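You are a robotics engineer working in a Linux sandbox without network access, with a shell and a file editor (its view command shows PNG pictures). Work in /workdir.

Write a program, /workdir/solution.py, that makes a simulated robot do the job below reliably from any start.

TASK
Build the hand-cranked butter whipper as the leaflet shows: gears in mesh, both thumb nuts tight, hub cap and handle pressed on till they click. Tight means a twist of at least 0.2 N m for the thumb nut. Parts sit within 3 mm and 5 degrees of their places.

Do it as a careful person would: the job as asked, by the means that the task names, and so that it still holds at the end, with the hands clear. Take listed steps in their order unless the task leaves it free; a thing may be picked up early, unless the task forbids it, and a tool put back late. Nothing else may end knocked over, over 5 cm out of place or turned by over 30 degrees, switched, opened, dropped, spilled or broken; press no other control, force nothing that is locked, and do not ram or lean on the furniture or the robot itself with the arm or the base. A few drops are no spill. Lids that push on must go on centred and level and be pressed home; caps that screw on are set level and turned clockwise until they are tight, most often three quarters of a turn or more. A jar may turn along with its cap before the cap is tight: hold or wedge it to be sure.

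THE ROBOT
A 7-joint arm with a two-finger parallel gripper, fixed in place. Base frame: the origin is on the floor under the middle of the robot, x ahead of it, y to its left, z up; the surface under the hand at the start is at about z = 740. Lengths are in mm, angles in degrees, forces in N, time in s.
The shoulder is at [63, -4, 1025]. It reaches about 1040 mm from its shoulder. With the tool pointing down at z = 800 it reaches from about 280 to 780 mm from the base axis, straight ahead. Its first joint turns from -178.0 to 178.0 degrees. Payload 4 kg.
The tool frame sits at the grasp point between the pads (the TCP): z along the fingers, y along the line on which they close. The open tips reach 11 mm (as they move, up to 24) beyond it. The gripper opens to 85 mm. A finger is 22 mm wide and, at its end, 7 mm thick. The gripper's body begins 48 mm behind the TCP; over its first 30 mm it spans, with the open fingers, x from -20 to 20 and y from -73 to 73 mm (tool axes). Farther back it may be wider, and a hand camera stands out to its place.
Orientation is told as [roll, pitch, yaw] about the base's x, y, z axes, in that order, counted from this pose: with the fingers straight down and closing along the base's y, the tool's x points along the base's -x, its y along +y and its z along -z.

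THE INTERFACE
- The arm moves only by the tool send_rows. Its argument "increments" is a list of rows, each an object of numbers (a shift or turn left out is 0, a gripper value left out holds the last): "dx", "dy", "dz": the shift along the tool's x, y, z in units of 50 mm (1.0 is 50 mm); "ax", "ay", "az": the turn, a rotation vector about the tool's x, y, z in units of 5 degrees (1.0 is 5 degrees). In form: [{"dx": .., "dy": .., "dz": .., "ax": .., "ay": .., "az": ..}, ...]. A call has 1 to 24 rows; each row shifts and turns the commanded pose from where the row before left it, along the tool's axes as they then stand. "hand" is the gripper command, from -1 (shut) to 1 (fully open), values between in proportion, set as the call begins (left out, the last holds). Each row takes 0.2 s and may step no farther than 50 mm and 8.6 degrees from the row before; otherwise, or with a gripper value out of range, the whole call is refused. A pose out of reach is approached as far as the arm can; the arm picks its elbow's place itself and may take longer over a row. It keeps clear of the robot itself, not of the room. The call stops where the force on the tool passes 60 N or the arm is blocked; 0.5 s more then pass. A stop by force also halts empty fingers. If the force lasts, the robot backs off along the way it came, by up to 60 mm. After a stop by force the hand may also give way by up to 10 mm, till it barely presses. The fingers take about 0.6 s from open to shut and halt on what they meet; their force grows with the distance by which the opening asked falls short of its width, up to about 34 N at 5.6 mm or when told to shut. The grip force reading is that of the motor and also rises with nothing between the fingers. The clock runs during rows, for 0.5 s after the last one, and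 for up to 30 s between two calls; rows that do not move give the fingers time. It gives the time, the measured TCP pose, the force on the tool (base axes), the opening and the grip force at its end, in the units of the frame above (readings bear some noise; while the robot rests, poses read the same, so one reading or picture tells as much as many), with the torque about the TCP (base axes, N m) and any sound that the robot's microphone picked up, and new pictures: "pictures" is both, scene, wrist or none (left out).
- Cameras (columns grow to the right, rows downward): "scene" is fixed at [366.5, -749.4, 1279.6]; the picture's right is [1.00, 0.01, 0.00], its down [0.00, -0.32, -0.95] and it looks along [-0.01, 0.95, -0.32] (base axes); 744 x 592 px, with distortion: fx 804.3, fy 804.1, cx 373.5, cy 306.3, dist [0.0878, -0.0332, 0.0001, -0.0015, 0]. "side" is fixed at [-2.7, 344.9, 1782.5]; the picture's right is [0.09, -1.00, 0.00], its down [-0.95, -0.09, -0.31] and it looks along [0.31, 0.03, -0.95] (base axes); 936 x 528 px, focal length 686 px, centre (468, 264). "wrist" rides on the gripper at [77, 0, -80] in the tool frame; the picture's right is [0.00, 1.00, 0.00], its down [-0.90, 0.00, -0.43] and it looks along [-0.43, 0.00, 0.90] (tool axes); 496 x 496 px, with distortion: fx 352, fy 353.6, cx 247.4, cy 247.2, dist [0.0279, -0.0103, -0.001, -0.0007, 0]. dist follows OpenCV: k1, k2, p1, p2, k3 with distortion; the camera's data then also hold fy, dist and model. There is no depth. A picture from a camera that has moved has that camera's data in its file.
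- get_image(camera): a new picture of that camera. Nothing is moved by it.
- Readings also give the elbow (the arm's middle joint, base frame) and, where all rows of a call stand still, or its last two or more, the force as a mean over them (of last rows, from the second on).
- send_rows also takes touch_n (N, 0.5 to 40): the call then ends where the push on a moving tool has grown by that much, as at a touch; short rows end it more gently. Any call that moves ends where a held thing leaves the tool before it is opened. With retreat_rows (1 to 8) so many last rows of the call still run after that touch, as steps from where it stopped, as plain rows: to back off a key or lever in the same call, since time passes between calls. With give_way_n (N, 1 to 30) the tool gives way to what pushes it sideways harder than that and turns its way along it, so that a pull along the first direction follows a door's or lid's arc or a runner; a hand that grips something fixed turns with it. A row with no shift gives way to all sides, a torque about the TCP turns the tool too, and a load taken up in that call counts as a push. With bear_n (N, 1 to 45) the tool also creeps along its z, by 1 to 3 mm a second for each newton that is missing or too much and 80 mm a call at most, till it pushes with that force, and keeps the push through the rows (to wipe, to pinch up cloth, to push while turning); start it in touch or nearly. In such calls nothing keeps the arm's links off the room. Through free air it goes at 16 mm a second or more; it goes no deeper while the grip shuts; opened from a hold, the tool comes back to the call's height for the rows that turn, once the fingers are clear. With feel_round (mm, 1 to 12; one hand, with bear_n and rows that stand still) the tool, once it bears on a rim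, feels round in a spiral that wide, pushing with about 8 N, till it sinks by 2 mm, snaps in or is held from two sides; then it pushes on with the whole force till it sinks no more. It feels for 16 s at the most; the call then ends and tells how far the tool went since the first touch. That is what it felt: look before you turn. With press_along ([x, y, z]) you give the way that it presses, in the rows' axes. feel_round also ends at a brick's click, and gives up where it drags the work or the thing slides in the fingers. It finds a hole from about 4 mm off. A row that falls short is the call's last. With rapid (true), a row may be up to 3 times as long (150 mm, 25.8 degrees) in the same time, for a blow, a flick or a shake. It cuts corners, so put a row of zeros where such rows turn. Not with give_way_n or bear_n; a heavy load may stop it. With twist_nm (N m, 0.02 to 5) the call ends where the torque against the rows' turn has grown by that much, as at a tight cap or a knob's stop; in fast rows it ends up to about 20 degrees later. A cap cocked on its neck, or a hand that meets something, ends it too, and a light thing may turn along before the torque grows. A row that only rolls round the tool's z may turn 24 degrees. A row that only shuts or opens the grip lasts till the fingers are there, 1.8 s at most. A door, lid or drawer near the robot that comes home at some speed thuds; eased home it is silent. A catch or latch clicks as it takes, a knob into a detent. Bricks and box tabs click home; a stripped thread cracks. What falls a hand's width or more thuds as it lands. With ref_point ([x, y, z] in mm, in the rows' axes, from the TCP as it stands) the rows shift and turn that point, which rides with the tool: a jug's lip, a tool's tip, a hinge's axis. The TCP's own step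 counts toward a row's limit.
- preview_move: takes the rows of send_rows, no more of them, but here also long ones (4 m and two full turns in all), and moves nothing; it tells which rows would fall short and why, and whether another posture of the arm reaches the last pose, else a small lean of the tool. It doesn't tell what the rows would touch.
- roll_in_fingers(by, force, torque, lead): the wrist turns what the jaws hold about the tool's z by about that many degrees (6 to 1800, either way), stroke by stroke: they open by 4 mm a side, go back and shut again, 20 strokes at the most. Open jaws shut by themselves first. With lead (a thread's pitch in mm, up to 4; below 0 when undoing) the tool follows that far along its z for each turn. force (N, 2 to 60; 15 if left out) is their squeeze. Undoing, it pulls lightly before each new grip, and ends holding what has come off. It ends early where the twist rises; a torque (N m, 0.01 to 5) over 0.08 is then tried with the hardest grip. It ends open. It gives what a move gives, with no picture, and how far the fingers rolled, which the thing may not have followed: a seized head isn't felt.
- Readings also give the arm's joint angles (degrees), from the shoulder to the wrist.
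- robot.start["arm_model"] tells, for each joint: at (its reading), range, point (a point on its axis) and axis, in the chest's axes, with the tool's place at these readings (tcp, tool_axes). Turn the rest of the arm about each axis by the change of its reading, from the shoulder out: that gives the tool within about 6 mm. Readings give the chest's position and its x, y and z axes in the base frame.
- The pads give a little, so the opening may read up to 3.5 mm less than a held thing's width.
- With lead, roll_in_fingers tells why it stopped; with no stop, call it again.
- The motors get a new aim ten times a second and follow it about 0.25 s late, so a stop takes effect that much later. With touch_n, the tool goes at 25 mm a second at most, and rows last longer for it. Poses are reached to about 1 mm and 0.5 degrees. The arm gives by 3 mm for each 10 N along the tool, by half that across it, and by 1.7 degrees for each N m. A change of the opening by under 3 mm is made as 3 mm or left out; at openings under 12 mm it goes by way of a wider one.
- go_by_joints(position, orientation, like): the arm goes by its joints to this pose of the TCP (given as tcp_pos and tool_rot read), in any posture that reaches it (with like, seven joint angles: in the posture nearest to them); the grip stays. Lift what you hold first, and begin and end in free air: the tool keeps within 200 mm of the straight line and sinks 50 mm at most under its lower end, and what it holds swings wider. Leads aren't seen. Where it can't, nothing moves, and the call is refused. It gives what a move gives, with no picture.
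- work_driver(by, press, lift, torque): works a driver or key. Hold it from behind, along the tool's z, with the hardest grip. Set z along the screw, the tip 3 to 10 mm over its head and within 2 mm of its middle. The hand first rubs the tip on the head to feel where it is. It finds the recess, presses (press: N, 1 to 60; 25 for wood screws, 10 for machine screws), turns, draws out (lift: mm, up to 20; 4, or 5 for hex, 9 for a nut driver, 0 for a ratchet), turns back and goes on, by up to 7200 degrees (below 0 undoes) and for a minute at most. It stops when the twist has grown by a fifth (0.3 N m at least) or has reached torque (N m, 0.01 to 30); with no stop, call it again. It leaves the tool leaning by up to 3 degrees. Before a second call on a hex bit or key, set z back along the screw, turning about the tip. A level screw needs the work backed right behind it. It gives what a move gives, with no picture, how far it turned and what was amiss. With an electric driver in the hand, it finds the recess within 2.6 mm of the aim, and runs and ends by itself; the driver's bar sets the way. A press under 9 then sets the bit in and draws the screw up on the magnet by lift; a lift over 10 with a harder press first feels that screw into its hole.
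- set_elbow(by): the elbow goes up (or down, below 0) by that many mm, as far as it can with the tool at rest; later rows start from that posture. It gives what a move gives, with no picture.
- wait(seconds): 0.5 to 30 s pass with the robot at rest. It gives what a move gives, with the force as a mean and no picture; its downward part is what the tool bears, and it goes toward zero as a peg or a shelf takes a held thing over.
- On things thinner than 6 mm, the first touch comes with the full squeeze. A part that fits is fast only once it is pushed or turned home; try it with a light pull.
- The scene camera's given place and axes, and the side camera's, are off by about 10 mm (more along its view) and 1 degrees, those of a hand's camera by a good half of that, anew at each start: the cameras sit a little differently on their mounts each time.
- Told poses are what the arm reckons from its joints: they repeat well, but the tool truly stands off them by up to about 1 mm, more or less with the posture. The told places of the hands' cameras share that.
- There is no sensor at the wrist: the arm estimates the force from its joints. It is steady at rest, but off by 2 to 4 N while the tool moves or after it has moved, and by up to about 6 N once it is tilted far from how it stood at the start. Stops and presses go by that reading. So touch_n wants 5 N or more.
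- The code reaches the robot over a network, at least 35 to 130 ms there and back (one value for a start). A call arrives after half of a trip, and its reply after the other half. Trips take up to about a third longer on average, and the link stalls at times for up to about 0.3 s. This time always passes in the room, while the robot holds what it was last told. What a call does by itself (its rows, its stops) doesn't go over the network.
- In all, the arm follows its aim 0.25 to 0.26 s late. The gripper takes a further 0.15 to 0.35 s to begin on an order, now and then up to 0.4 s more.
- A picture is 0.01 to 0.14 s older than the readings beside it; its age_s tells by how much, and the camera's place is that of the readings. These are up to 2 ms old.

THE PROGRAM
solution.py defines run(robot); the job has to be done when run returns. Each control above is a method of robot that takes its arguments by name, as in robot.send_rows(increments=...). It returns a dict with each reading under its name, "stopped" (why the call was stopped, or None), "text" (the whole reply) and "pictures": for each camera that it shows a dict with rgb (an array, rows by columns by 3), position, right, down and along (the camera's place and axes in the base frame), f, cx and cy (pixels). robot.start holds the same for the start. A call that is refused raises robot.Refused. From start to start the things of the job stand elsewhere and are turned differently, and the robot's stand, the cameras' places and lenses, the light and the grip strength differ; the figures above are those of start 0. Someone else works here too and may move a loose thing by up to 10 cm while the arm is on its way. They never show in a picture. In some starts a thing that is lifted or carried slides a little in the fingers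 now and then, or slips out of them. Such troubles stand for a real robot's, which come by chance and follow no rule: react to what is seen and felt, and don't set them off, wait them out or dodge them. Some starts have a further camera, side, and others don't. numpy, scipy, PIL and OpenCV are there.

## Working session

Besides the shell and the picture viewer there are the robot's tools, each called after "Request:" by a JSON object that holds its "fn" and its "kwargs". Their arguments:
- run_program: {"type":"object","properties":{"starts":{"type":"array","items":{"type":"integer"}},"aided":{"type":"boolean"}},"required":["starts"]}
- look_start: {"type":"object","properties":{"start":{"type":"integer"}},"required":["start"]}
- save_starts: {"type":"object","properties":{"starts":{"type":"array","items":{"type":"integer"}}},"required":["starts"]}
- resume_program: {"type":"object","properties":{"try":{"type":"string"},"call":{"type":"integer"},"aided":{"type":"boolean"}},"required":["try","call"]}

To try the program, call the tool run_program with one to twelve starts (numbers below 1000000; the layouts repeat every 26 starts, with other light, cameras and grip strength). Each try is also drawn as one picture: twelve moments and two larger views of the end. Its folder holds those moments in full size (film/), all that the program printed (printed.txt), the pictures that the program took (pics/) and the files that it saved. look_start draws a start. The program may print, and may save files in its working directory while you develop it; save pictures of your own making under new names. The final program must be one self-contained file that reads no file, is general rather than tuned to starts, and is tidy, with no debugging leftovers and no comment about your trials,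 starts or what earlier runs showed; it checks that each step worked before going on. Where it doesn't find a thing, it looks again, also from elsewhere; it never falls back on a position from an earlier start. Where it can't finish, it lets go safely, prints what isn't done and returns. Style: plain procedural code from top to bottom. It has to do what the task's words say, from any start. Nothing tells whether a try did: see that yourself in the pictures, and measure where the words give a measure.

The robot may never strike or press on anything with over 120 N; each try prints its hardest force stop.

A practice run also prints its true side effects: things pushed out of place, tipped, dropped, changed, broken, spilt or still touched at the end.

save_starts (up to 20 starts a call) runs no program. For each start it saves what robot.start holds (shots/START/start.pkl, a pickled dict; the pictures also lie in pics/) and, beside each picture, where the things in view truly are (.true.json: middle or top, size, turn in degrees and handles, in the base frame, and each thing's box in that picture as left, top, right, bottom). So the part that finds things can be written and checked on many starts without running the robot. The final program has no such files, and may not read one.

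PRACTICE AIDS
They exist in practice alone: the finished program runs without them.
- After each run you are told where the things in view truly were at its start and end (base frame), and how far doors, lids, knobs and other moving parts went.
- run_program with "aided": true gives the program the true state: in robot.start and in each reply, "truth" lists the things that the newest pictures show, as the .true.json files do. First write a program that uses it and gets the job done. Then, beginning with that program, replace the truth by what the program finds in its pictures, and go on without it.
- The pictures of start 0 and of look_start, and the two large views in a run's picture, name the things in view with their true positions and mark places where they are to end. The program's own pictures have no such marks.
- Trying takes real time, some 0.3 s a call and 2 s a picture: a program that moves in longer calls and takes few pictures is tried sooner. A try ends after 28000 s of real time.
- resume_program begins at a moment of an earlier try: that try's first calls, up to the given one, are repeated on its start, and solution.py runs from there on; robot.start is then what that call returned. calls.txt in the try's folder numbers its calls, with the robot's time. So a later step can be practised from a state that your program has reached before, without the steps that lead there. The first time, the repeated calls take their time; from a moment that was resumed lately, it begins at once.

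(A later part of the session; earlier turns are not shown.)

View /workdir/tmp/m_side_0.jpg

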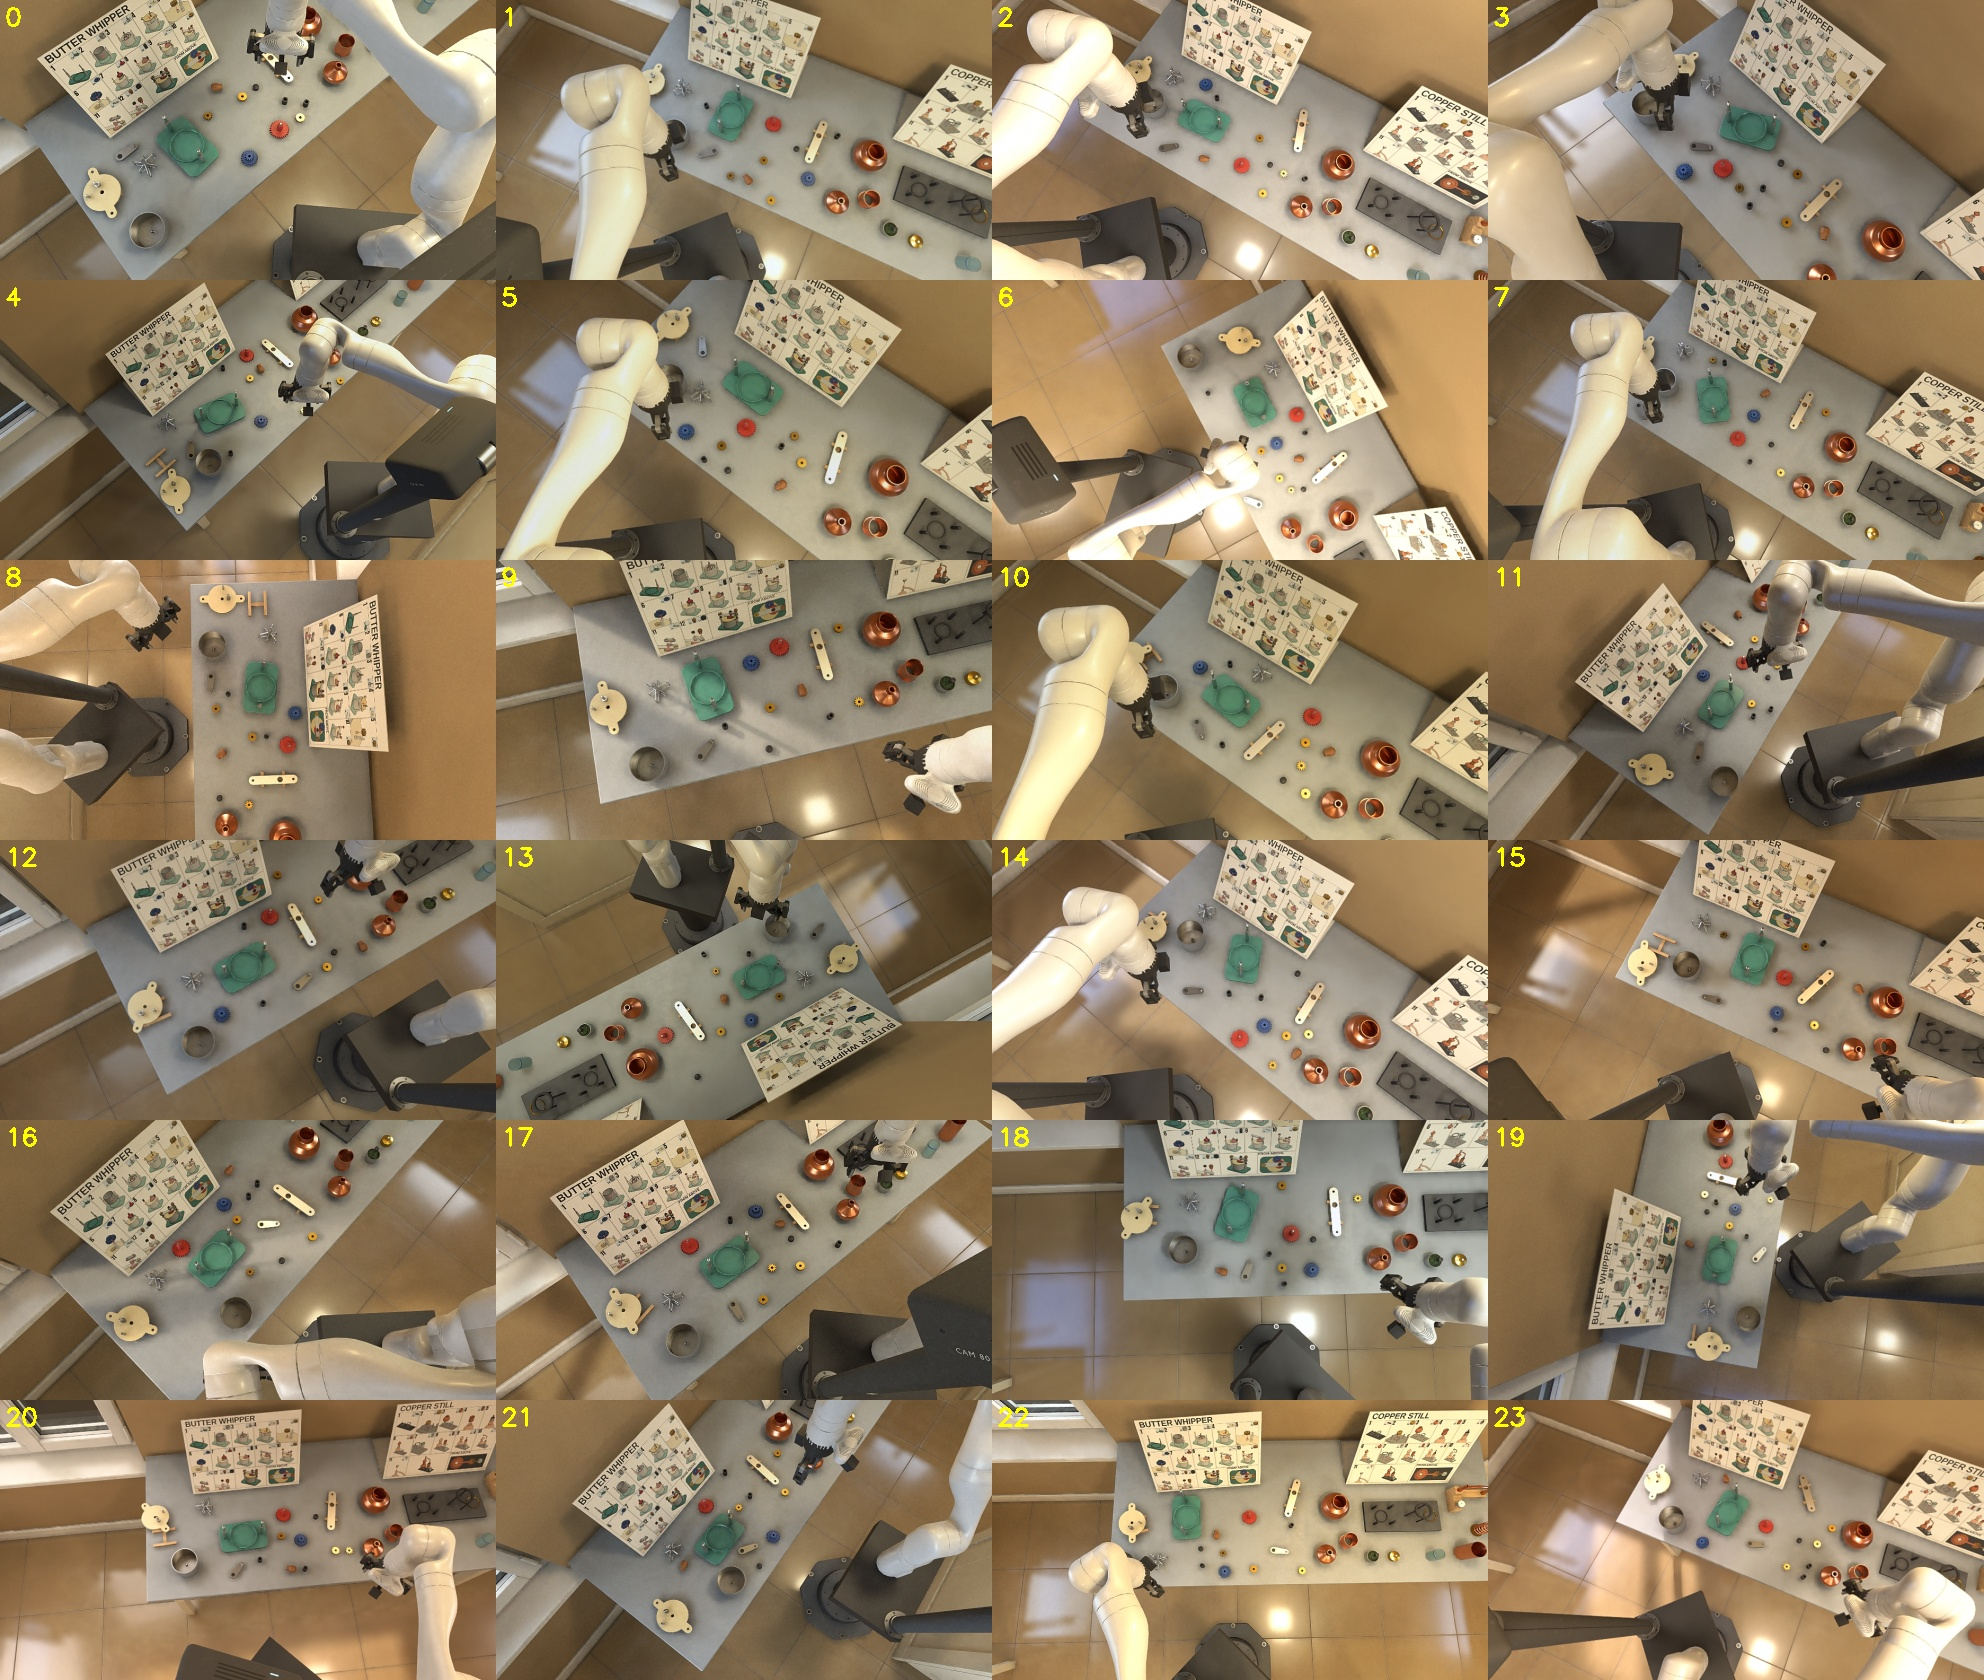

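View /workdir/tmp/m_wrist_0.jpg

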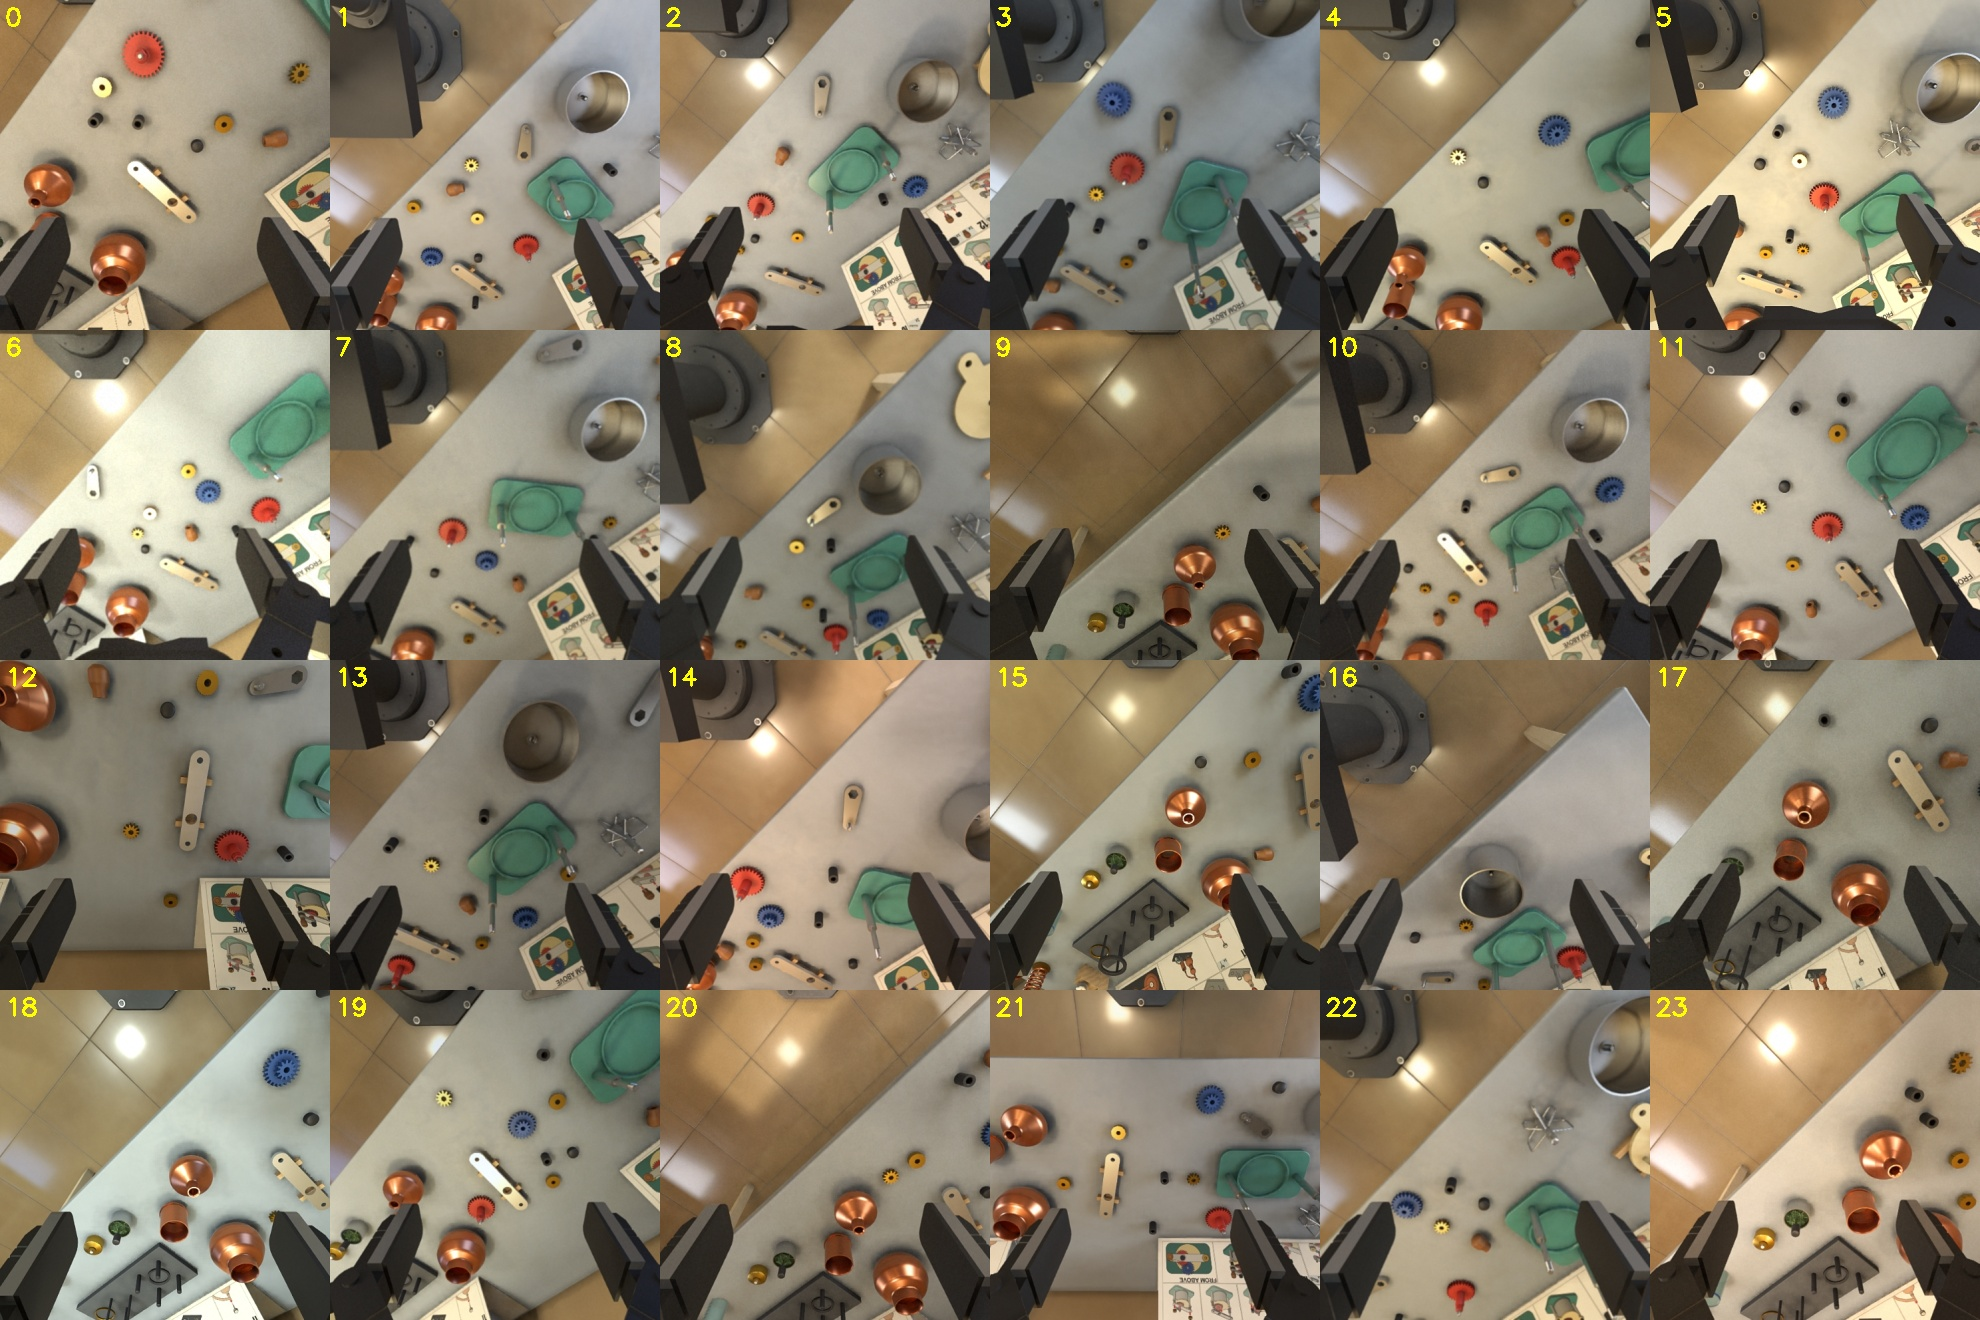

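```bash
cd /workdir; cat > tmp/tr.py <<'E'
import pickle, json, glob, numpy as np
def truth(s):
    out=[]
    for f in glob.glob(f'/workdir/shots/{s}/pics/*.true.json'):
        for t in json.load(open(f))['things']:
            if not any(o['name']==t['name'] and o['centre']==t['centre'] for o in out): out.append(t)
    return out
E
python3 -c "
import sys; sys.path.insert(0,'tmp')
from tr import *
import collections
by=collections.defaultdict(list)
for s in range(26):
    for t in truth(s): by[t['name']].append((s,t))
for n,l in by.items():
    print(n,len(l),set((tuple(t['size']),t['tilt'],tuple(t['foot_top_z'])) for s,t in l), set(k for s,t in l for k in t))
    if n in('whipper base','geared lid','wooden crank handle','whipper bowl','bridge bar','lid rest','wire beater'): print('   ',[(s,int(t['centre'][0]),int(t['centre'][1]),int(t['yaw'])) for s,t in l])
    r=[np.hypot(t['centre'][0]-60,t['centre'][1]) for s,t in l]; print('   r',min(r),max(r))
for s in range(26):
    d=pickle.load(open(f'shots/{s}/start.pkl','rb')); w=d['pictures']['wrist']
    print(s,np.round(w['position']-d['tcp_pos'],1),w['along'],w['f'],w['cx'],w['cy'],w['dist'],d['joint angles'],d['chest position'],d['arm_model']['point'][0])
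"
```

```text
whipper base 26 {((176.0, 112.0, 134.0), 0, (740.0, 874.0))} {'tilt', 'foot_top_z', 'name', 'size', 'box', 'centre', 'yaw'}
    [(0, 305, 546, -129), (1, 291, 526, -137), (2, 408, 432, -42), (3, 355, 511, -16), (4, 336, 609, 118), (5, 368, 584, -48), (6, 318, 522, -47), (7, 277, 501, -97), (8, 316, 561, -52), (9, 438, 523, -128), (10, 276, 556, 129), (11, 334, 494, -44), (12, 500, 375, -90), (13, 336, 442, -45), (14, 443, 553, 74), (15, 352, 485, 49), (16, 357, 526, -43), (17, 289, 488, -47), (18, 339, 589, 26), (19, 293, 472, -48), (20, 388, 520, -43), (21, 600, 275, -90), (22, 380, 609, -133), (23, 366, 459, 38), (24, 451, 526, 7), (25, 444, 567, -40)]
   r 521.09500093553 687.9542135927361
whipper bowl 26 {((92.0, 92.0, 70.0), 0, (740.0, 810.0))} {'tilt', 'foot_top_z', 'name', 'size', 'box', 'centre', 'yaw'}
    [(0, 53, 608, 44), (1, 87, 518, 116), (2, 245, 530, -120), (3, 40, 557, 144), (4, 131, 633, -45), (5, 121, 626, -47), (6, 42, 609, -38), (7, 118, 594, 121), (8, 104, 550, 101), (9, 174, 531, 78), (10, 76, 611, 41), (11, 54, 541, -94), (12, 358, 608, -101), (13, 150, 454, 143), (14, 269, 644, 44), (15, 127, 528, -52), (16, 174, 469, -70), (17, 21, 582, -76), (18, 132, 624, -45), (19, 53, 511, -131), (20, 169, 606, 71), (21, 469, 377, -9), (22, 91, 632, 40), (23, 158, 495, -54), (24, 196, 548, 44), (25, 156, 654, -47)]
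   r 462.834743726095 677.1026510064778
geared lid 26 {((162.0, 104.0, 40.0), 5, (738.0, 796.0)), ((162.0, 104.0, 40.0), 8, (740.0, 803.0)), ((162.0, 104.0, 40.0), 0, (740.0, 780.0)), ((162.0, 104.0, 40.0), 0, (752.0, 792.0)), ((162.0, 104.0, 40.0), 7, (738.0, 802.0)), ((162.0, 104.0, 40.0), 6, (737.0, 796.0))} {'tilt', 'foot_top_z', 'name', 'size', 'box', 'centre', 'yaw'}
    [(0, 148, 766, 36), (1, 59, 755, 48), (2, 207, 682, 38), (3, 115, 728, 46), (4, 40, 749, 16), (5, 140, 837, 39), (6, 195, 733, 7), (7, 46, 752, 45), (8, -2, 702, 44), (9, 242, 730, 51), (10, -35, 770, -170), (11, 153, 776, 60), (12, 541, 701, 135), (13, 181, 721, -30), (14, 127, 704, 52), (15, -18, 605, -114), (16, 165, 782, 70), (17, 97, 782, 39), (18, 101, 821, 11), (19, 46, 690, -132), (20, 235, 830, -98), (21, 564, 580, -2), (22, 216, 745, -131), (23, 151, 688, 55), (24, 137, 687, 55), (25, 278, 831, 46)]
   r 610.0073770045736 859.1187345181107
bridge bar 26 {((164.0, 28.0, 6.0), 0, (752.0, 758.0))} {'tilt', 'foot_top_z', 'name', 'size', 'box', 'centre', 'yaw'}
    [(0, 603, 305, 43), (1, 534, 327, 44), (2, 735, 300, 62), (3, 559, 290, 45), (4, 594, 396, 45), (5, 579, 331, 62), (6, 655, 368, 57), (7, 586, 383, 47), (8, 559, 361, 45), (9, 699, 293, 44), (10, 354, 407, 33), (11, 630, 446, 36), (12, 532, 143, -5), (13, 560, 250, 54), (14, 639, 366, 49), (15, 515, 315, 22), (16, 543, 267, 48), (17, 490, 297, 40), (18, 566, 356, 47), (19, 538, 267, 39), (20, 683, 323, 33), (21, 630, -40, -11), (22, 731, 360, 27), (23, 690, 413, 78), (24, 720, 336, 30), (25, 562, 464, 45)]
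   r 493.186577270712 761.4729148170669
wire beater 26 {((69.0, 69.0, 80.0), 0, (740.0, 820.0))} {'tilt', 'foot_top_z', 'name', 'size', 'box', 'centre', 'yaw'}
    [(0, 233, 653, 28), (1, 166, 683, 135), (2, 339, 628, -92), (3, 229, 651, 106), (4, 284, 804, -60), (5, 210, 577, 137), (6, 353, 669, -119), (7, 217, 717, 178), (8, 215, 717, 173), (9, 354, 636, 31), (10, 392, 623, 150), (11, 268, 646, -68), (12, 541, 534, 105), (13, 291, 606, -56), (14, 323, 749, -49), (15, 224, 672, -20), (16, 299, 707, 132), (17, 147, 641, 123), (18, 259, 720, 81), (19, 161, 611, 17), (20, 384, 701, 78), (21, 709, 409, -180), (22, 183, 559, 33), (23, 315, 634, -51), (24, 290, 627, -94), (25, 315, 647, -136)]
   r 572.3722564904766 834.6208720131555
brass pinion 26 {((27.0, 27.0, 10.0), 0, (740.0, 750.0))} {'tilt', 'foot_top_z', 'name', 'size', 'box', 'centre', 'yaw'}
   r 358.0223456713282 706.1168458548486
blue double gear 26 {((51.0, 51.0, 23.0), 0, (740.0, 763.0))} {'tilt', 'foot_top_z', 'name', 'size', 'box', 'centre', 'yaw'}
   r 378.29221509304153 704.622594017535
red crank gear 26 {((59.0, 59.0, 54.0), 0, (740.0, 794.0))} {'tilt', 'foot_top_z', 'name', 'size', 'box', 'centre', 'yaw'}
   r 425.5091068355647 737.5398294329602
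crank arm 26 {((71.0, 28.0, 26.0), 0, (740.0, 766.0))} {'tilt', 'foot_top_z', 'name', 'size', 'box', 'centre', 'yaw'}
   r 371.24789561693143 817.1101516931484
black spacer sleeve 52 {((17.0, 17.0, 26.0), 0, (740.0, 766.0))} {'tilt', 'foot_top_z', 'name', 'size', 'box', 'centre', 'yaw'}
   r 339.4127281054734 765.0163396947806
thumb nut 52 {((27.0, 27.0, 13.0), 0, (740.0, 753.0))} {'tilt', 'foot_top_z', 'name', 'size', 'box', 'centre', 'yaw'}
   r 320.4808886657674 796.6580194788728
black hub cap 26 {((20.0, 20.0, 13.0), 0, (740.0, 753.0))} {'tilt', 'foot_top_z', 'name', 'size', 'box', 'centre', 'yaw'}
   r 355.92836357896516 756.6901611624139
wooden crank handle 26 {((26.0, 26.0, 35.0), 90, (740.0, 766.0))} {'tilt', 'foot_top_z', 'name', 'size', 'box', 'centre', 'yaw'}
    [(0, 504, 481, 101), (1, 266, 289, -77), (2, 374, 292, 156), (3, 562, 198, 78), (4, 524, 461, -153), (5, 405, 273, 27), (6, 537, 366, 20), (7, 472, 478, 19), (8, 373, 303, 87), (9, 574, 287, -135), (10, 538, 336, 10), (11, 703, 342, 9), (12, 370, 16, 178), (13, 452, 345, -151), (14, 567, 209, 42), (15, 652, 255, 98), (16, 667, 477, 145), (17, 439, 337, -92), (18, 166, 492, -63), (19, 410, 535, 24), (20, 400, 303, -64), (21, 641, 427, -67), (22, 412, 474, -133), (23, 413, 597, -103), (24, 335, 420, 45), (25, 444, 334, -3)]
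   r 310.4126286090822 771.9961139798568
bar rest 5 {((48.0, 82.0, 12.0), 0, (740.0, 752.0))} {'tilt', 'foot_top_z', 'name', 'size', 'box', 'centre', 'yaw'}
   r 493.186577270712 683.593446428504
lid rest 6 {((88.0, 66.0, 12.0), 0, (740.0, 752.0))} {'tilt', 'foot_top_z', 'name', 'size', 'box', 'centre', 'yaw'}
    [(3, 115, 728, -44), (8, 103, 774, -45), (13, 171, 714, -34), (14, 132, 727, -38), (16, 165, 782, -20), (22, 220, 729, -34)]
   r 722.5766395338283 789.0177437802017
copper onion dome 11 {((74.0, 74.0, 80.0), 0, (740.0, 820.0))} {'tilt', 'foot_top_z', 'name', 'size', 'box', 'centre', 'yaw'}
   r 461.09109728989563 627.251943002172
0 [-77.2  -0.2  80.3] [ 0.4302  0.     -0.9028] 352.0 247.4 247.2 [ 0.0279 -0.0103 -0.001  -0.0007  0.    ] [34.7, 26.5, -5.7, 74.1, 2.5, 79.5, 139.6] [-0.1, -0.0, 1025.0] [60.0, 0.0, -128.4]
1 [-77.1   0.5  80.4] [ 4.299e-01  3.000e-04 -9.028e-01] 352.0 247.4 247.2 [ 0.0279 -0.0103 -0.001  -0.0007  0.    ] [83.1, 7.5, -0.9, 91.8, 0.1, 80.7, 96.0] [-0.0, 0.1, 1024.8] [60.0, 0.0, -128.4]
2 [-76.8  -0.6  80.5] [ 0.4294  0.0015 -0.9031] 352.0 247.4 247.2 [ 0.0279 -0.0103 -0.001  -0.0007  0.    ] [59.8, 15.8, -0.7, 80.4, 0.1, 83.7, 119.6] [0.0, 0.0, 1024.9] [60.0, 0.0, -128.4]
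3 [-76.8  -0.6  80.3] [ 4.307e-01  9.000e-04 -9.025e-01] 352.0 247.4 247.2 [ 0.0279 -0.0103 -0.001  -0.0007  0.    ] [74.6, 19.0, -1.5, 88.3, 0.6, 72.6, 103.8] [-0.2, -0.1, 1024.6] [60.0, 0.0, -128.4]
4 [-77.2   0.6  80.2] [ 4.310e-01 -6.000e-04 -9.023e-01] 352.0 247.4 247.2 [ 0.0279 -0.0103 -0.001  -0.0007  0.    ] [58.4, 13.4, -0.6, 92.2, 0.2, 74.4, 120.9] [0.1, 0.1, 1024.8] [60.0, 0.0, -128.4]
5 [-76.2  -0.1  80.4] [ 0.4294 -0.0022 -0.9031] 352.0 247.4 247.2 [ 0.0279 -0.0103 -0.001  -0.0007  0.    ] [78.9, 19.9, -0.1, 81.7, 0.0, 78.5, 101.0] [0.0, -0.1, 1024.8] [60.0, 0.0, -128.4]
6 [-76.7  -0.1  80.4] [ 4.299e-01  5.000e-04 -9.029e-01] 352.0 247.4 247.2 [ 0.0279 -0.0103 -0.001  -0.0007  0.    ] [48.4, 11.8, -1.4, 84.7, 0.3, 83.6, 130.2] [-0.2, -0.1, 1024.5] [60.0, 0.0, -128.4]
7 [-77.   -0.7  80.3] [ 0.4307 -0.001  -0.9025] 352.0 247.4 247.2 [ 0.0279 -0.0103 -0.001  -0.0007  0.    ] [77.6, 16.0, -3.7, 82.5, 1.1, 81.6, 98.7] [0.0, 0.0, 1024.8] [60.0, 0.0, -128.4]
8 [-77.4   0.1  80.3] [ 4.290e-01 -5.000e-04 -9.033e-01] 352.0 247.4 247.2 [ 0.0279 -0.0103 -0.001  -0.0007  0.    ] [90.7, 21.5, -1.8, 82.9, 0.7, 75.7, 87.5] [0.1, 0.0, 1024.9] [60.0, 0.0, -128.4]
9 [-76.3  -0.5  79.9] [ 4.323e-01  2.000e-04 -9.018e-01] 352.0 247.4 247.2 [ 0.0279 -0.0103 -0.001  -0.0007  0.    ] [-46.8, 35.3, -80.1, 94.0, 35.3, 81.0, 142.7] [0.1, -0.1, 1025.0] [60.0, 0.0, -128.4]
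10 [-76.5  -0.5  80.3] [ 4.275e-01 -7.000e-04 -9.040e-01] 352.0 247.4 247.2 [ 0.0279 -0.0103 -0.001  -0.0007  0.    ] [90.0, 19.4, 5.4, 78.6, -1.8, 82.0, 95.3] [-0.1, 0.0, 1024.8] [60.0, 0.0, -128.4]
11 [-77.    0.7  80.2] [ 0.4294 -0.001  -0.9031] 352.0 247.4 247.2 [ 0.0279 -0.0103 -0.001  -0.0007  0.    ] [53.1, 16.3, -1.6, 88.0, 0.5, 75.7, 125.2] [0.1, 0.1, 1024.6] [60.0, 0.0, -128.4]
12 [-77.7  -0.2  80.1] [ 4.325e-01  3.000e-04 -9.016e-01] 352.0 247.4 247.2 [ 0.0279 -0.0103 -0.001  -0.0007  0.    ] [-21.8, 27.2, -52.1, 87.9, 21.9, 75.5, 147.2] [0.1, -0.0, 1024.8] [60.0, 0.0, -128.4]
13 [-76.9   0.6  80.3] [ 0.4294  0.0017 -0.9031] 352.0 247.4 247.2 [ 0.0279 -0.0103 -0.001  -0.0007  0.    ] [70.2, 16.4, 0.0, 92.7, 0.0, 70.9, 109.8] [-0.1, 0.0, 1024.8] [60.0, 0.0, -128.4]
14 [-77.1  -0.8  80.5] [ 4.308e-01  9.000e-04 -9.025e-01] 352.0 247.4 247.2 [ 0.0279 -0.0103 -0.001  -0.0007  0.    ] [71.1, 19.5, 0.6, 90.3, -0.2, 70.1, 109.4] [0.1, -0.0, 1024.8] [60.0, 0.0, -128.4]
15 [-76.5   0.   80.4] [ 4.300e-01 -8.000e-04 -9.029e-01] 352.0 247.4 247.2 [ 0.0279 -0.0103 -0.001  -0.0007  0.    ] [-44.9, 34.1, -85.5, 82.4, 34.1, 93.7, 142.9] [0.0, -0.1, 1024.8] [60.0, 0.0, -128.4]
16 [-77.4  -0.3  80.1] [ 0.4299 -0.0013 -0.9028] 352.0 247.4 247.2 [ 0.0279 -0.0103 -0.001  -0.0007  0.    ] [94.3, 23.4, -1.1, 87.0, 0.5, 69.6, 84.5] [-0.0, -0.0, 1024.9] [60.0, 0.0, -128.4]
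17 [-77.   -0.5  80.1] [ 0.4326 -0.0021 -0.9016] 352.0 247.4 247.2 [ 0.0279 -0.0103 -0.001  -0.0007  0.    ] [-17.5, 23.8, -53.5, 89.2, 19.6, 76.7, 141.7] [-0.1, 0.0, 1025.0] [60.0, 0.0, -128.4]
18 [-77.2  -0.7  80.3] [ 0.4313  0.0015 -0.9022] 352.0 247.4 247.2 [ 0.0279 -0.0103 -0.001  -0.0007  0.    ] [-28.7, 15.6, -59.4, 95.3, 13.7, 76.9, 147.0] [-0.1, -0.0, 1024.8] [60.0, 0.0, -128.4]
19 [-76.5   0.2  80. ] [ 0.4313  0.002  -0.9022] 352.0 247.4 247.2 [ 0.0279 -0.0103 -0.001  -0.0007  0.    ] [30.7, 14.1, -12.6, 86.7, 3.1, 79.4, 136.6] [0.1, -0.0, 1024.7] [60.0, 0.0, -128.4]
20 [-77.1   0.3  80.2] [ 4.296e-01  4.000e-04 -9.030e-01] 352.0 247.4 247.2 [ 0.0279 -0.0103 -0.001  -0.0007  0.    ] [-34.5, 25.6, -64.2, 92.1, 23.4, 77.3, 147.2] [0.2, 0.0, 1024.8] [60.0, 0.0, -128.4]
21 [-76.4  -0.5  80.3] [ 4.308e-01  1.000e-04 -9.025e-01] 352.0 247.4 247.2 [ 0.0279 -0.0103 -0.001  -0.0007  0.    ] [-43.6, 30.7, -85.4, 86.5, 30.6, 90.6, 139.6] [0.2, 0.1, 1024.7] [60.0, 0.0, -128.4]
22 [-76.9   0.4  80.2] [ 0.43   -0.001  -0.9029] 352.0 247.4 247.2 [ 0.0279 -0.0103 -0.001  -0.0007  0.    ] [77.3, 26.9, -2.2, 81.1, 1.0, 72.0, 100.5] [-0.1, 0.1, 1024.8] [60.0, 0.0, -128.4]
23 [-76.8  -0.7  80.2] [ 0.429  -0.0012 -0.9033] 352.0 247.4 247.2 [ 0.0279 -0.0103 -0.001  -0.0007  0.    ] [-36.7, 39.9, -63.3, 80.1, 35.4, 81.3, 153.8] [-0.1, -0.1, 1024.8] [60.0, 0.0, -128.4]
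24 [-76.5  -0.3  80.2] [ 4.305e-01 -2.000e-04 -9.026e-01] 352.0 247.4 247.2 [ 0.0279 -0.0103 -0.001  -0.0007  0.    ] [125.6, -51.2, 74.6, 93.7, 49.6, 99.6, 131.7] [-0.1, -0.1, 1024.8] [60.0, 0.0, -128.4]
25 [-77.    0.4  80. ] [ 4.333e-01  2.000e-04 -9.012e-01] 352.0 247.4 247.2 [ 0.0279 -0.0103 -0.001  -0.0007  0.    ] [60.2, 17.6, -0.7, 89.7, 0.4, 72.8, 119.2] [-0.0, -0.0, 1025.0] [60.0, 0.0, -128.4]
```

Request:
{"fn": "look_start", "kwargs": {"start": 20}}

```text
clock: 0.0
tcp_pos: [455.0, 64.3, 1030.7]
tool_rot: [0.0, 0.0, 0.0]
contact_force: [0.0, 0.0, 0.0]
ft_torque: [0.0, 0.0, 0.0]
finger_gap: 85.2
grasp_force: 0.0
joint angles: [-34.5, 25.6, -64.2, 92.1, 23.4, 77.3, 147.2]
elbow: [200.0, -107.1, 1407.1]
chest position: [0.2, 0.0, 1024.8]
chest axes: [[1.0, 0.0, 0.0], [0.0, 1.0, 0.0], [0.0, 0.0, 1.0]]
pictures: runs/003_start20/pics/000_scene.png, runs/003_start20/pics/000_wrist.png, runs/003_start20/pics/000_side.png
```

View /workdir/runs/003_start20/pics/000_scene.png

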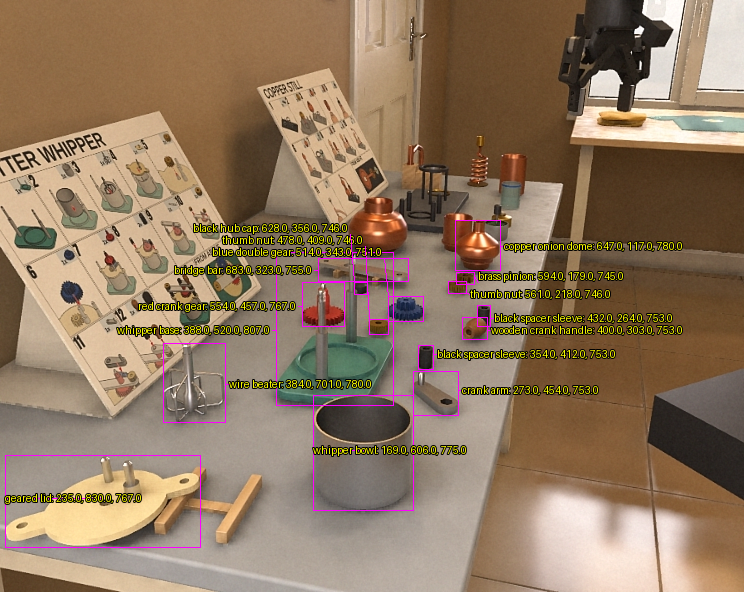

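```bash
cd /workdir; mkdir -p dev; cat > dev/base0.py <<'E'
import numpy as np, cv2, pickle
from scipy.spatial.transform import Rotation as Rot
R0=np.diag([-1.,1.,-1.])
class S: pass
def rot_of(rpy): return Rot.from_euler('xyz',rpy,degrees=True).as_matrix()@R0
def rpy_of(R): return Rot.from_matrix(R@R0).as_euler('xyz',degrees=True)
def down(yaw): return rot_of([0,0,yaw])
def note(r):
    S.r=r; S.p=np.array(r['tcp_pos'],float); S.R=rot_of(r['tool_rot']); return r
def rows_to(p,R,step=45.,ang=8.,p0=None,R0_=None):
    p0=S.p if p0 is None else p0; Ra=S.R if R0_ is None else R0_
    rv=Rot.from_matrix(Ra.T@R).as_rotvec()
    n=int(max(1,np.ceil(np.linalg.norm(p-p0)/step),np.ceil(np.degrees(np.linalg.norm(rv))/ang)))
    rows=[];Rc=Ra
    for i in range(n):
        d=Rc.T@(p-p0)/n/50; a=np.degrees(rv)/n/5
        rows.append(dict(dx=d[0],dy=d[1],dz=d[2],ax=a[0],ay=a[1],az=a[2]))
        Rc=Rc@Rot.from_rotvec(rv/n).as_matrix()
    return [{k:float(v) for k,v in r.items()} for r in rows]
def move(p,R,step=45.,**kw):
    p=np.array(p,float)
    rows=rows_to(p,R,step)
    while len(rows)>24:
        note(S.robot.send_rows(increments=rows[:24])); rows=rows[24:]
    r=note(S.robot.send_rows(increments=rows,**kw))
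    print('move',np.round(p,1),np.round(rpy_of(R),1),'->',r['tcp_pos'],r['tool_rot'],r['stopped'],r['joint angles'],r['contact_force'])
    return r
CAMP=np.array([77,0,-80.]); CAMR=np.array([[0,1,0],[-0.9028,0,-0.4302],[-0.4302,0,0.9028]]).T
def tool_for_cam(pos,along,right):
    along=np.array(along,float);along/=np.linalg.norm(along); right=np.array(right,float); right-=along*(right@along); right/=np.linalg.norm(right)
    Rc=np.column_stack([right,np.cross(along,right),along]); R=Rc@CAMR.T
    return np.array(pos)-R@CAMP,R
E
python3 - <<'E'
import pickle,numpy as np,cv2
d=pickle.load(open('/workdir/shots/0/start.pkl','rb'))
def ray(c,u,v):
    K=np.array([[c['f'],0,c['cx']],[0,c.get('fy',c['f']),c['cy']],[0,0,1]])
    x,y=cv2.undistortPoints(np.array([[[u,v]]],float),K,c.get('dist',np.zeros(5)))[0,0]
    r=c['right']*x+c['down']*y+c['along']; return c['position'],r/np.linalg.norm(r)
def tri(*rs):
    A=sum(np.eye(3)-np.outer(r,r) for p,r in rs); b=sum((np.eye(3)-np.outer(r,r))@p for p,r in rs); return np.linalg.solve(A,b)
sc,si=d['pictures']['scene'],d['pictures']['side']
print('top left',tri(ray(sc,409,176),ray(si,71,110)))
for uv in [(208,260),(415,130),(47,243),(255,515),(640,190)]:
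    p,r=ray(si,*uv); print(uv,p+r*(740-p[2])/r[2])
E
```

```text
top left [ 423.04070141  901.85975233 1004.46762357]
(208, 260) [307.49001125 792.83726454 740.        ]
(415, 130) [571.63459652 489.78609487 740.        ]
(47, 243) [ 311.7543028  1058.23579376  740.        ]
(255, 515) [-64.63727941 644.68597779 740.        ]
(640, 190) [495.11545575 104.72381273 740.        ]
```

```bash
cd /workdir; cat dev/base0.py > solution.py; cat >> solution.py <<'E'
def run(robot):
    S.robot=robot; note(robot.start)
    A=np.array([307,793,740.]);B=np.array([571,490,740.]);U=np.array([116,109,264.])
    n=np.cross(B-A,U); n/=np.linalg.norm(n)
    if n[2]<0: n=-n
    rt=(A-B)/np.linalg.norm(A-B)
    for v,us in ((0.72,(0.85,0.5,0.15)),(0.47,(0.15,0.5,0.85)),(0.22,(0.85,0.5,0.15))):
        for u in us:
            c=A+(B-A)*u+U*v
            nn=n if v>0.3 else (n+np.array([0,0,0.35]))/np.linalg.norm(n+np.array([0,0,0.35]))
            p,R=tool_for_cam(c+nn*165,-nn,rt)
            r=move(p,R,pictures='wrist')
    print(r['text'])
    print(r.keys())
    move(p+[0,0,150],R)
E
```

```text
(no output)
```

Request:
{"fn": "run_program", "kwargs": {"starts": [0], "aided": true}}

```text
start 0: the program ran to its end; ended at 20 s after 10 calls; force stops 0; side effects: none; picture: runs/004_start0/film.png
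truly, at the start (base frame, mm): whipper base middle [305.0, 546.0, 807.0], turned -129.0 degrees; whipper bowl middle [53.0, 608.0, 775.0], turned 44.0 degrees; geared lid middle [148.0, 766.0, 772.0], turned 36.0 degrees; bridge bar middle [603.0, 305.0, 755.0], turned 43.0 degrees; wire beater middle [233.0, 653.0, 780.0], turned 28.0 degrees; brass pinion middle [408.0, 498.0, 745.0], turned -136.0 degrees; blue double gear middle [287.0, 360.0, 751.0], turned 127.0 degrees; red crank gear middle [383.0, 277.0, 767.0], turned -106.0 degrees; crank arm middle [273.0, 722.0, 753.0], turned -48.0 degrees; black spacer sleeve middle [472.0, 201.0, 753.0], turned 69.0 degrees; black spacer sleeve middle [475.0, 267.0, 753.0], turned 85.0 degrees; thumb nut middle [424.0, 217.0, 746.0], turned 47.0 degrees; thumb nut middle [479.0, 398.0, 746.0], turned 141.0 degrees; black hub cap middle [517.0, 360.0, 746.0], turned 102.0 degrees; wooden crank handle middle [504.0, 481.0, 753.0], turned 101.0 degrees; bar rest middle [603.0, 305.0, 746.0], turned -47.0 degrees
truly, at the end (base frame, mm): whipper base middle [305.0, 546.0, 807.0], turned -129.0 degrees; whipper bowl middle [53.0, 608.0, 775.0], turned 44.0 degrees; geared lid middle [148.0, 766.0, 772.0], turned 36.0 degrees; bridge bar middle [603.0, 305.0, 755.0], turned 43.0 degrees; wire beater middle [233.0, 653.0, 780.0], turned 28.0 degrees; brass pinion middle [408.0, 498.0, 745.0], turned -136.0 degrees; blue double gear middle [287.0, 360.0, 751.0], turned 127.0 degrees; red crank gear middle [383.0, 277.0, 767.0], turned -106.0 degrees; crank arm middle [273.0, 722.0, 753.0], turned -48.0 degrees; black spacer sleeve middle [472.0, 201.0, 753.0], turned 69.0 degrees; black spacer sleeve middle [475.0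, 267.0, 753.0], turned 85.0 degrees; thumb nut middle [424.0, 217.0, 746.0], turned 47.0 degrees; thumb nut middle [479.0, 398.0, 746.0], turned 141.0 degrees; black hub cap middle [517.0, 360.0, 746.0], turned 102.0 degrees; wooden crank handle middle [504.0, 481.0, 753.0], turned 101.0 degrees; whipper leaflet middle [529.0, 703.0, 873.0], turned -45.0 degrees
move [590.1 592.3 990.9] [  0.  -33.5  41.1] -> [590.0, 593.2, 991.2] [-0.2, -33.3, 41.2] None [45.8, 49.5, -11.2, 50.2, 18.5, 48.8, 162.2] [0.7, -1.1, 1.3]
move [497.7 698.3 990.9] [  0.  -33.5  41.1] -> [498.7, 697.4, 992.9] [0.4, -33.8, 40.7] None [59.7, 55.8, -7.9, 36.8, 21.6, 57.0, 151.7] [0.1, -1.8, 0.7]
move [405.3 804.4 990.9] [  0.  -33.5  41.1] -> [435.1, 768.4, 990.1] [0.3, -33.5, 41.0] None [69.2, 71.9, -6.5, 1.2, 21.7, 77.0, 152.3] [0.1, -0.8, 1.8]
move [376.3 777.1 924.9] [  0.  -33.5  41.1] -> [375.9, 776.9, 925.2] [-0.2, -33.7, 41.1] None [73.4, 63.8, -3.5, 31.4, 24.8, 57.9, 138.6] [-0.3, -1.0, 2.2]
move [468.7 671.1 924.9] [  0.  -33.5  41.1] -> [467.7, 672.5, 923.5] [0.2, -33.5, 41.0] None [60.8, 51.8, -6.1, 57.8, 25.6, 41.5, 142.9] [0.5, -2.6, 3.1]
move [561.1 565.  924.9] [  0.  -33.5  41.1] -> [561.5, 564.3, 925.8] [-0.3, -33.2, 41.3] None [44.5, 46.8, -12.1, 68.7, 25.2, 34.3, 153.9] [-1.9, -0.8, 1.0]
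move [544.1 548.3 865.2] [ -0.  -19.2  41.1] -> [544.9, 548.0, 864.7] [0.3, -19.4, 41.0] None [43.3, 54.7, -14.7, 58.0, 19.2, 50.1, 161.0] [-0.1, -0.4, 1.1]
move [451.7 654.3 865.2] [ -0.  -19.2  41.1] -> [452.6, 654.1, 866.3] [-0.1, -19.0, 41.0] None [57.5, 60.5, -12.6, 44.2, 20.8, 59.2, 150.8] [-0.9, -1.5, 1.6]
move [359.3 760.4 865.2] [ -0.  -19.2  41.1] -> [357.5, 758.2, 864.2] [0.0, -19.8, 41.1] None [72.2, 78.9, -5.7, 2.3, 15.9, 81.9, 148.7] [-1.3, -1.0, 2.0]
clock: 18.1
tcp_pos: [357.5, 758.2, 864.2]
tool_rot: [0.0, -19.8, 41.1]
contact_force: [-1.3, -1.0, 2.0]
ft_torque: [0.07, -0.12, -0.29]
finger_gap: 85.2
grasp_force: 0.0
joint angles: [72.2, 78.9, -5.7, 2.3, 15.9, 81.9, 148.7]
elbow: [190.9, 390.8, 1105.9]
joints allow a turn about the tool's z of: [0.0, 0.0]
chest position: [-0.1, -0.0, 1025.0]
chest axes: [[1.0, 0.0, 0.0], [0.0, 1.0, 0.0], [0.0, 0.0, 1.0]]
dict_keys(['stopped', 'text', 'clock', 'tcp_pos', 'tool_rot', 'contact_force', 'ft_torque', 'finger_gap', 'grasp_force', 'joint angles', 'elbow', "joints allow a turn about the tool's z of", 'chest position', 'chest axes', 'truth', 'pictures'])
move [ 359.3  760.4 1015.2] [ -0.  -19.2  41.1] -> [357.5, 758.8, 863.0] [0.1, -19.8, 41.1] None [72.2, 79.4, -5.8, 1.3, 15.9, 82.3, 148.9] [0.3, -0.9, 1.2]
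```

```bash
cd /workdir; ls runs/004_start0 runs/004_start0/pics; cat runs/004_start0/calls.txt; python3 -c "
import cv2,glob,numpy as np
fs=sorted(glob.glob('runs/004_start0/pics/*wrist.png'))
print(fs)
ims=[cv2.resize(cv2.imread(f)[::-1,::-1],None,fx=2,fy=2,interpolation=cv2.INTER_CUBIC) for f in fs[-9:]]
cv2.imwrite('tmp/a.png',np.hstack([ims[2],ims[1]]))
cv2.imwrite('tmp/b.png',np.hstack([ims[0],ims[5]]))
cv2.imwrite('tmp/c.png',np.hstack([ims[3],ims[4]]))
cv2.imwrite('tmp/d.png',np.hstack([ims[8],ims[6]]))
"
```

```text
runs/004_start0:
calls.txt
film
film.png
pics
printed.txt
solution.py

runs/004_start0/pics:
000_scene.json
000_scene.png
000_side.json
000_side.png
000_wrist.json
000_wrist.png
001_wrist.json
001_wrist.png
002_wrist.json
002_wrist.png
003_wrist.json
003_wrist.png
005_wrist.json
005_wrist.png
006_wrist.json
006_wrist.png
007_wrist.json
007_wrist.png
009_wrist.json
009_wrist.png
010_wrist.json
010_wrist.png
011_wrist.json
011_wrist.png
1 2.2 s send_rows
2 4.4 s send_rows
3 6.2 s send_rows
4 7.8 s send_rows
5 10.0 s send_rows
6 11.7 s send_rows
7 13.5 s send_rows
8 15.7 s send_rows
9 18.1 s send_rows
10 19.6 s send_rows
['runs/004_start0/pics/000_wrist.png', 'runs/004_start0/pics/001_wrist.png', 'runs/004_start0/pics/002_wrist.png', 'runs/004_start0/pics/003_wrist.png', 'runs/004_start0/pics/005_wrist.png', 'runs/004_start0/pics/006_wrist.png', 'runs/004_start0/pics/007_wrist.png', 'runs/004_start0/pics/009_wrist.png', 'runs/004_start0/pics/010_wrist.png', 'runs/004_start0/pics/011_wrist.png']
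```

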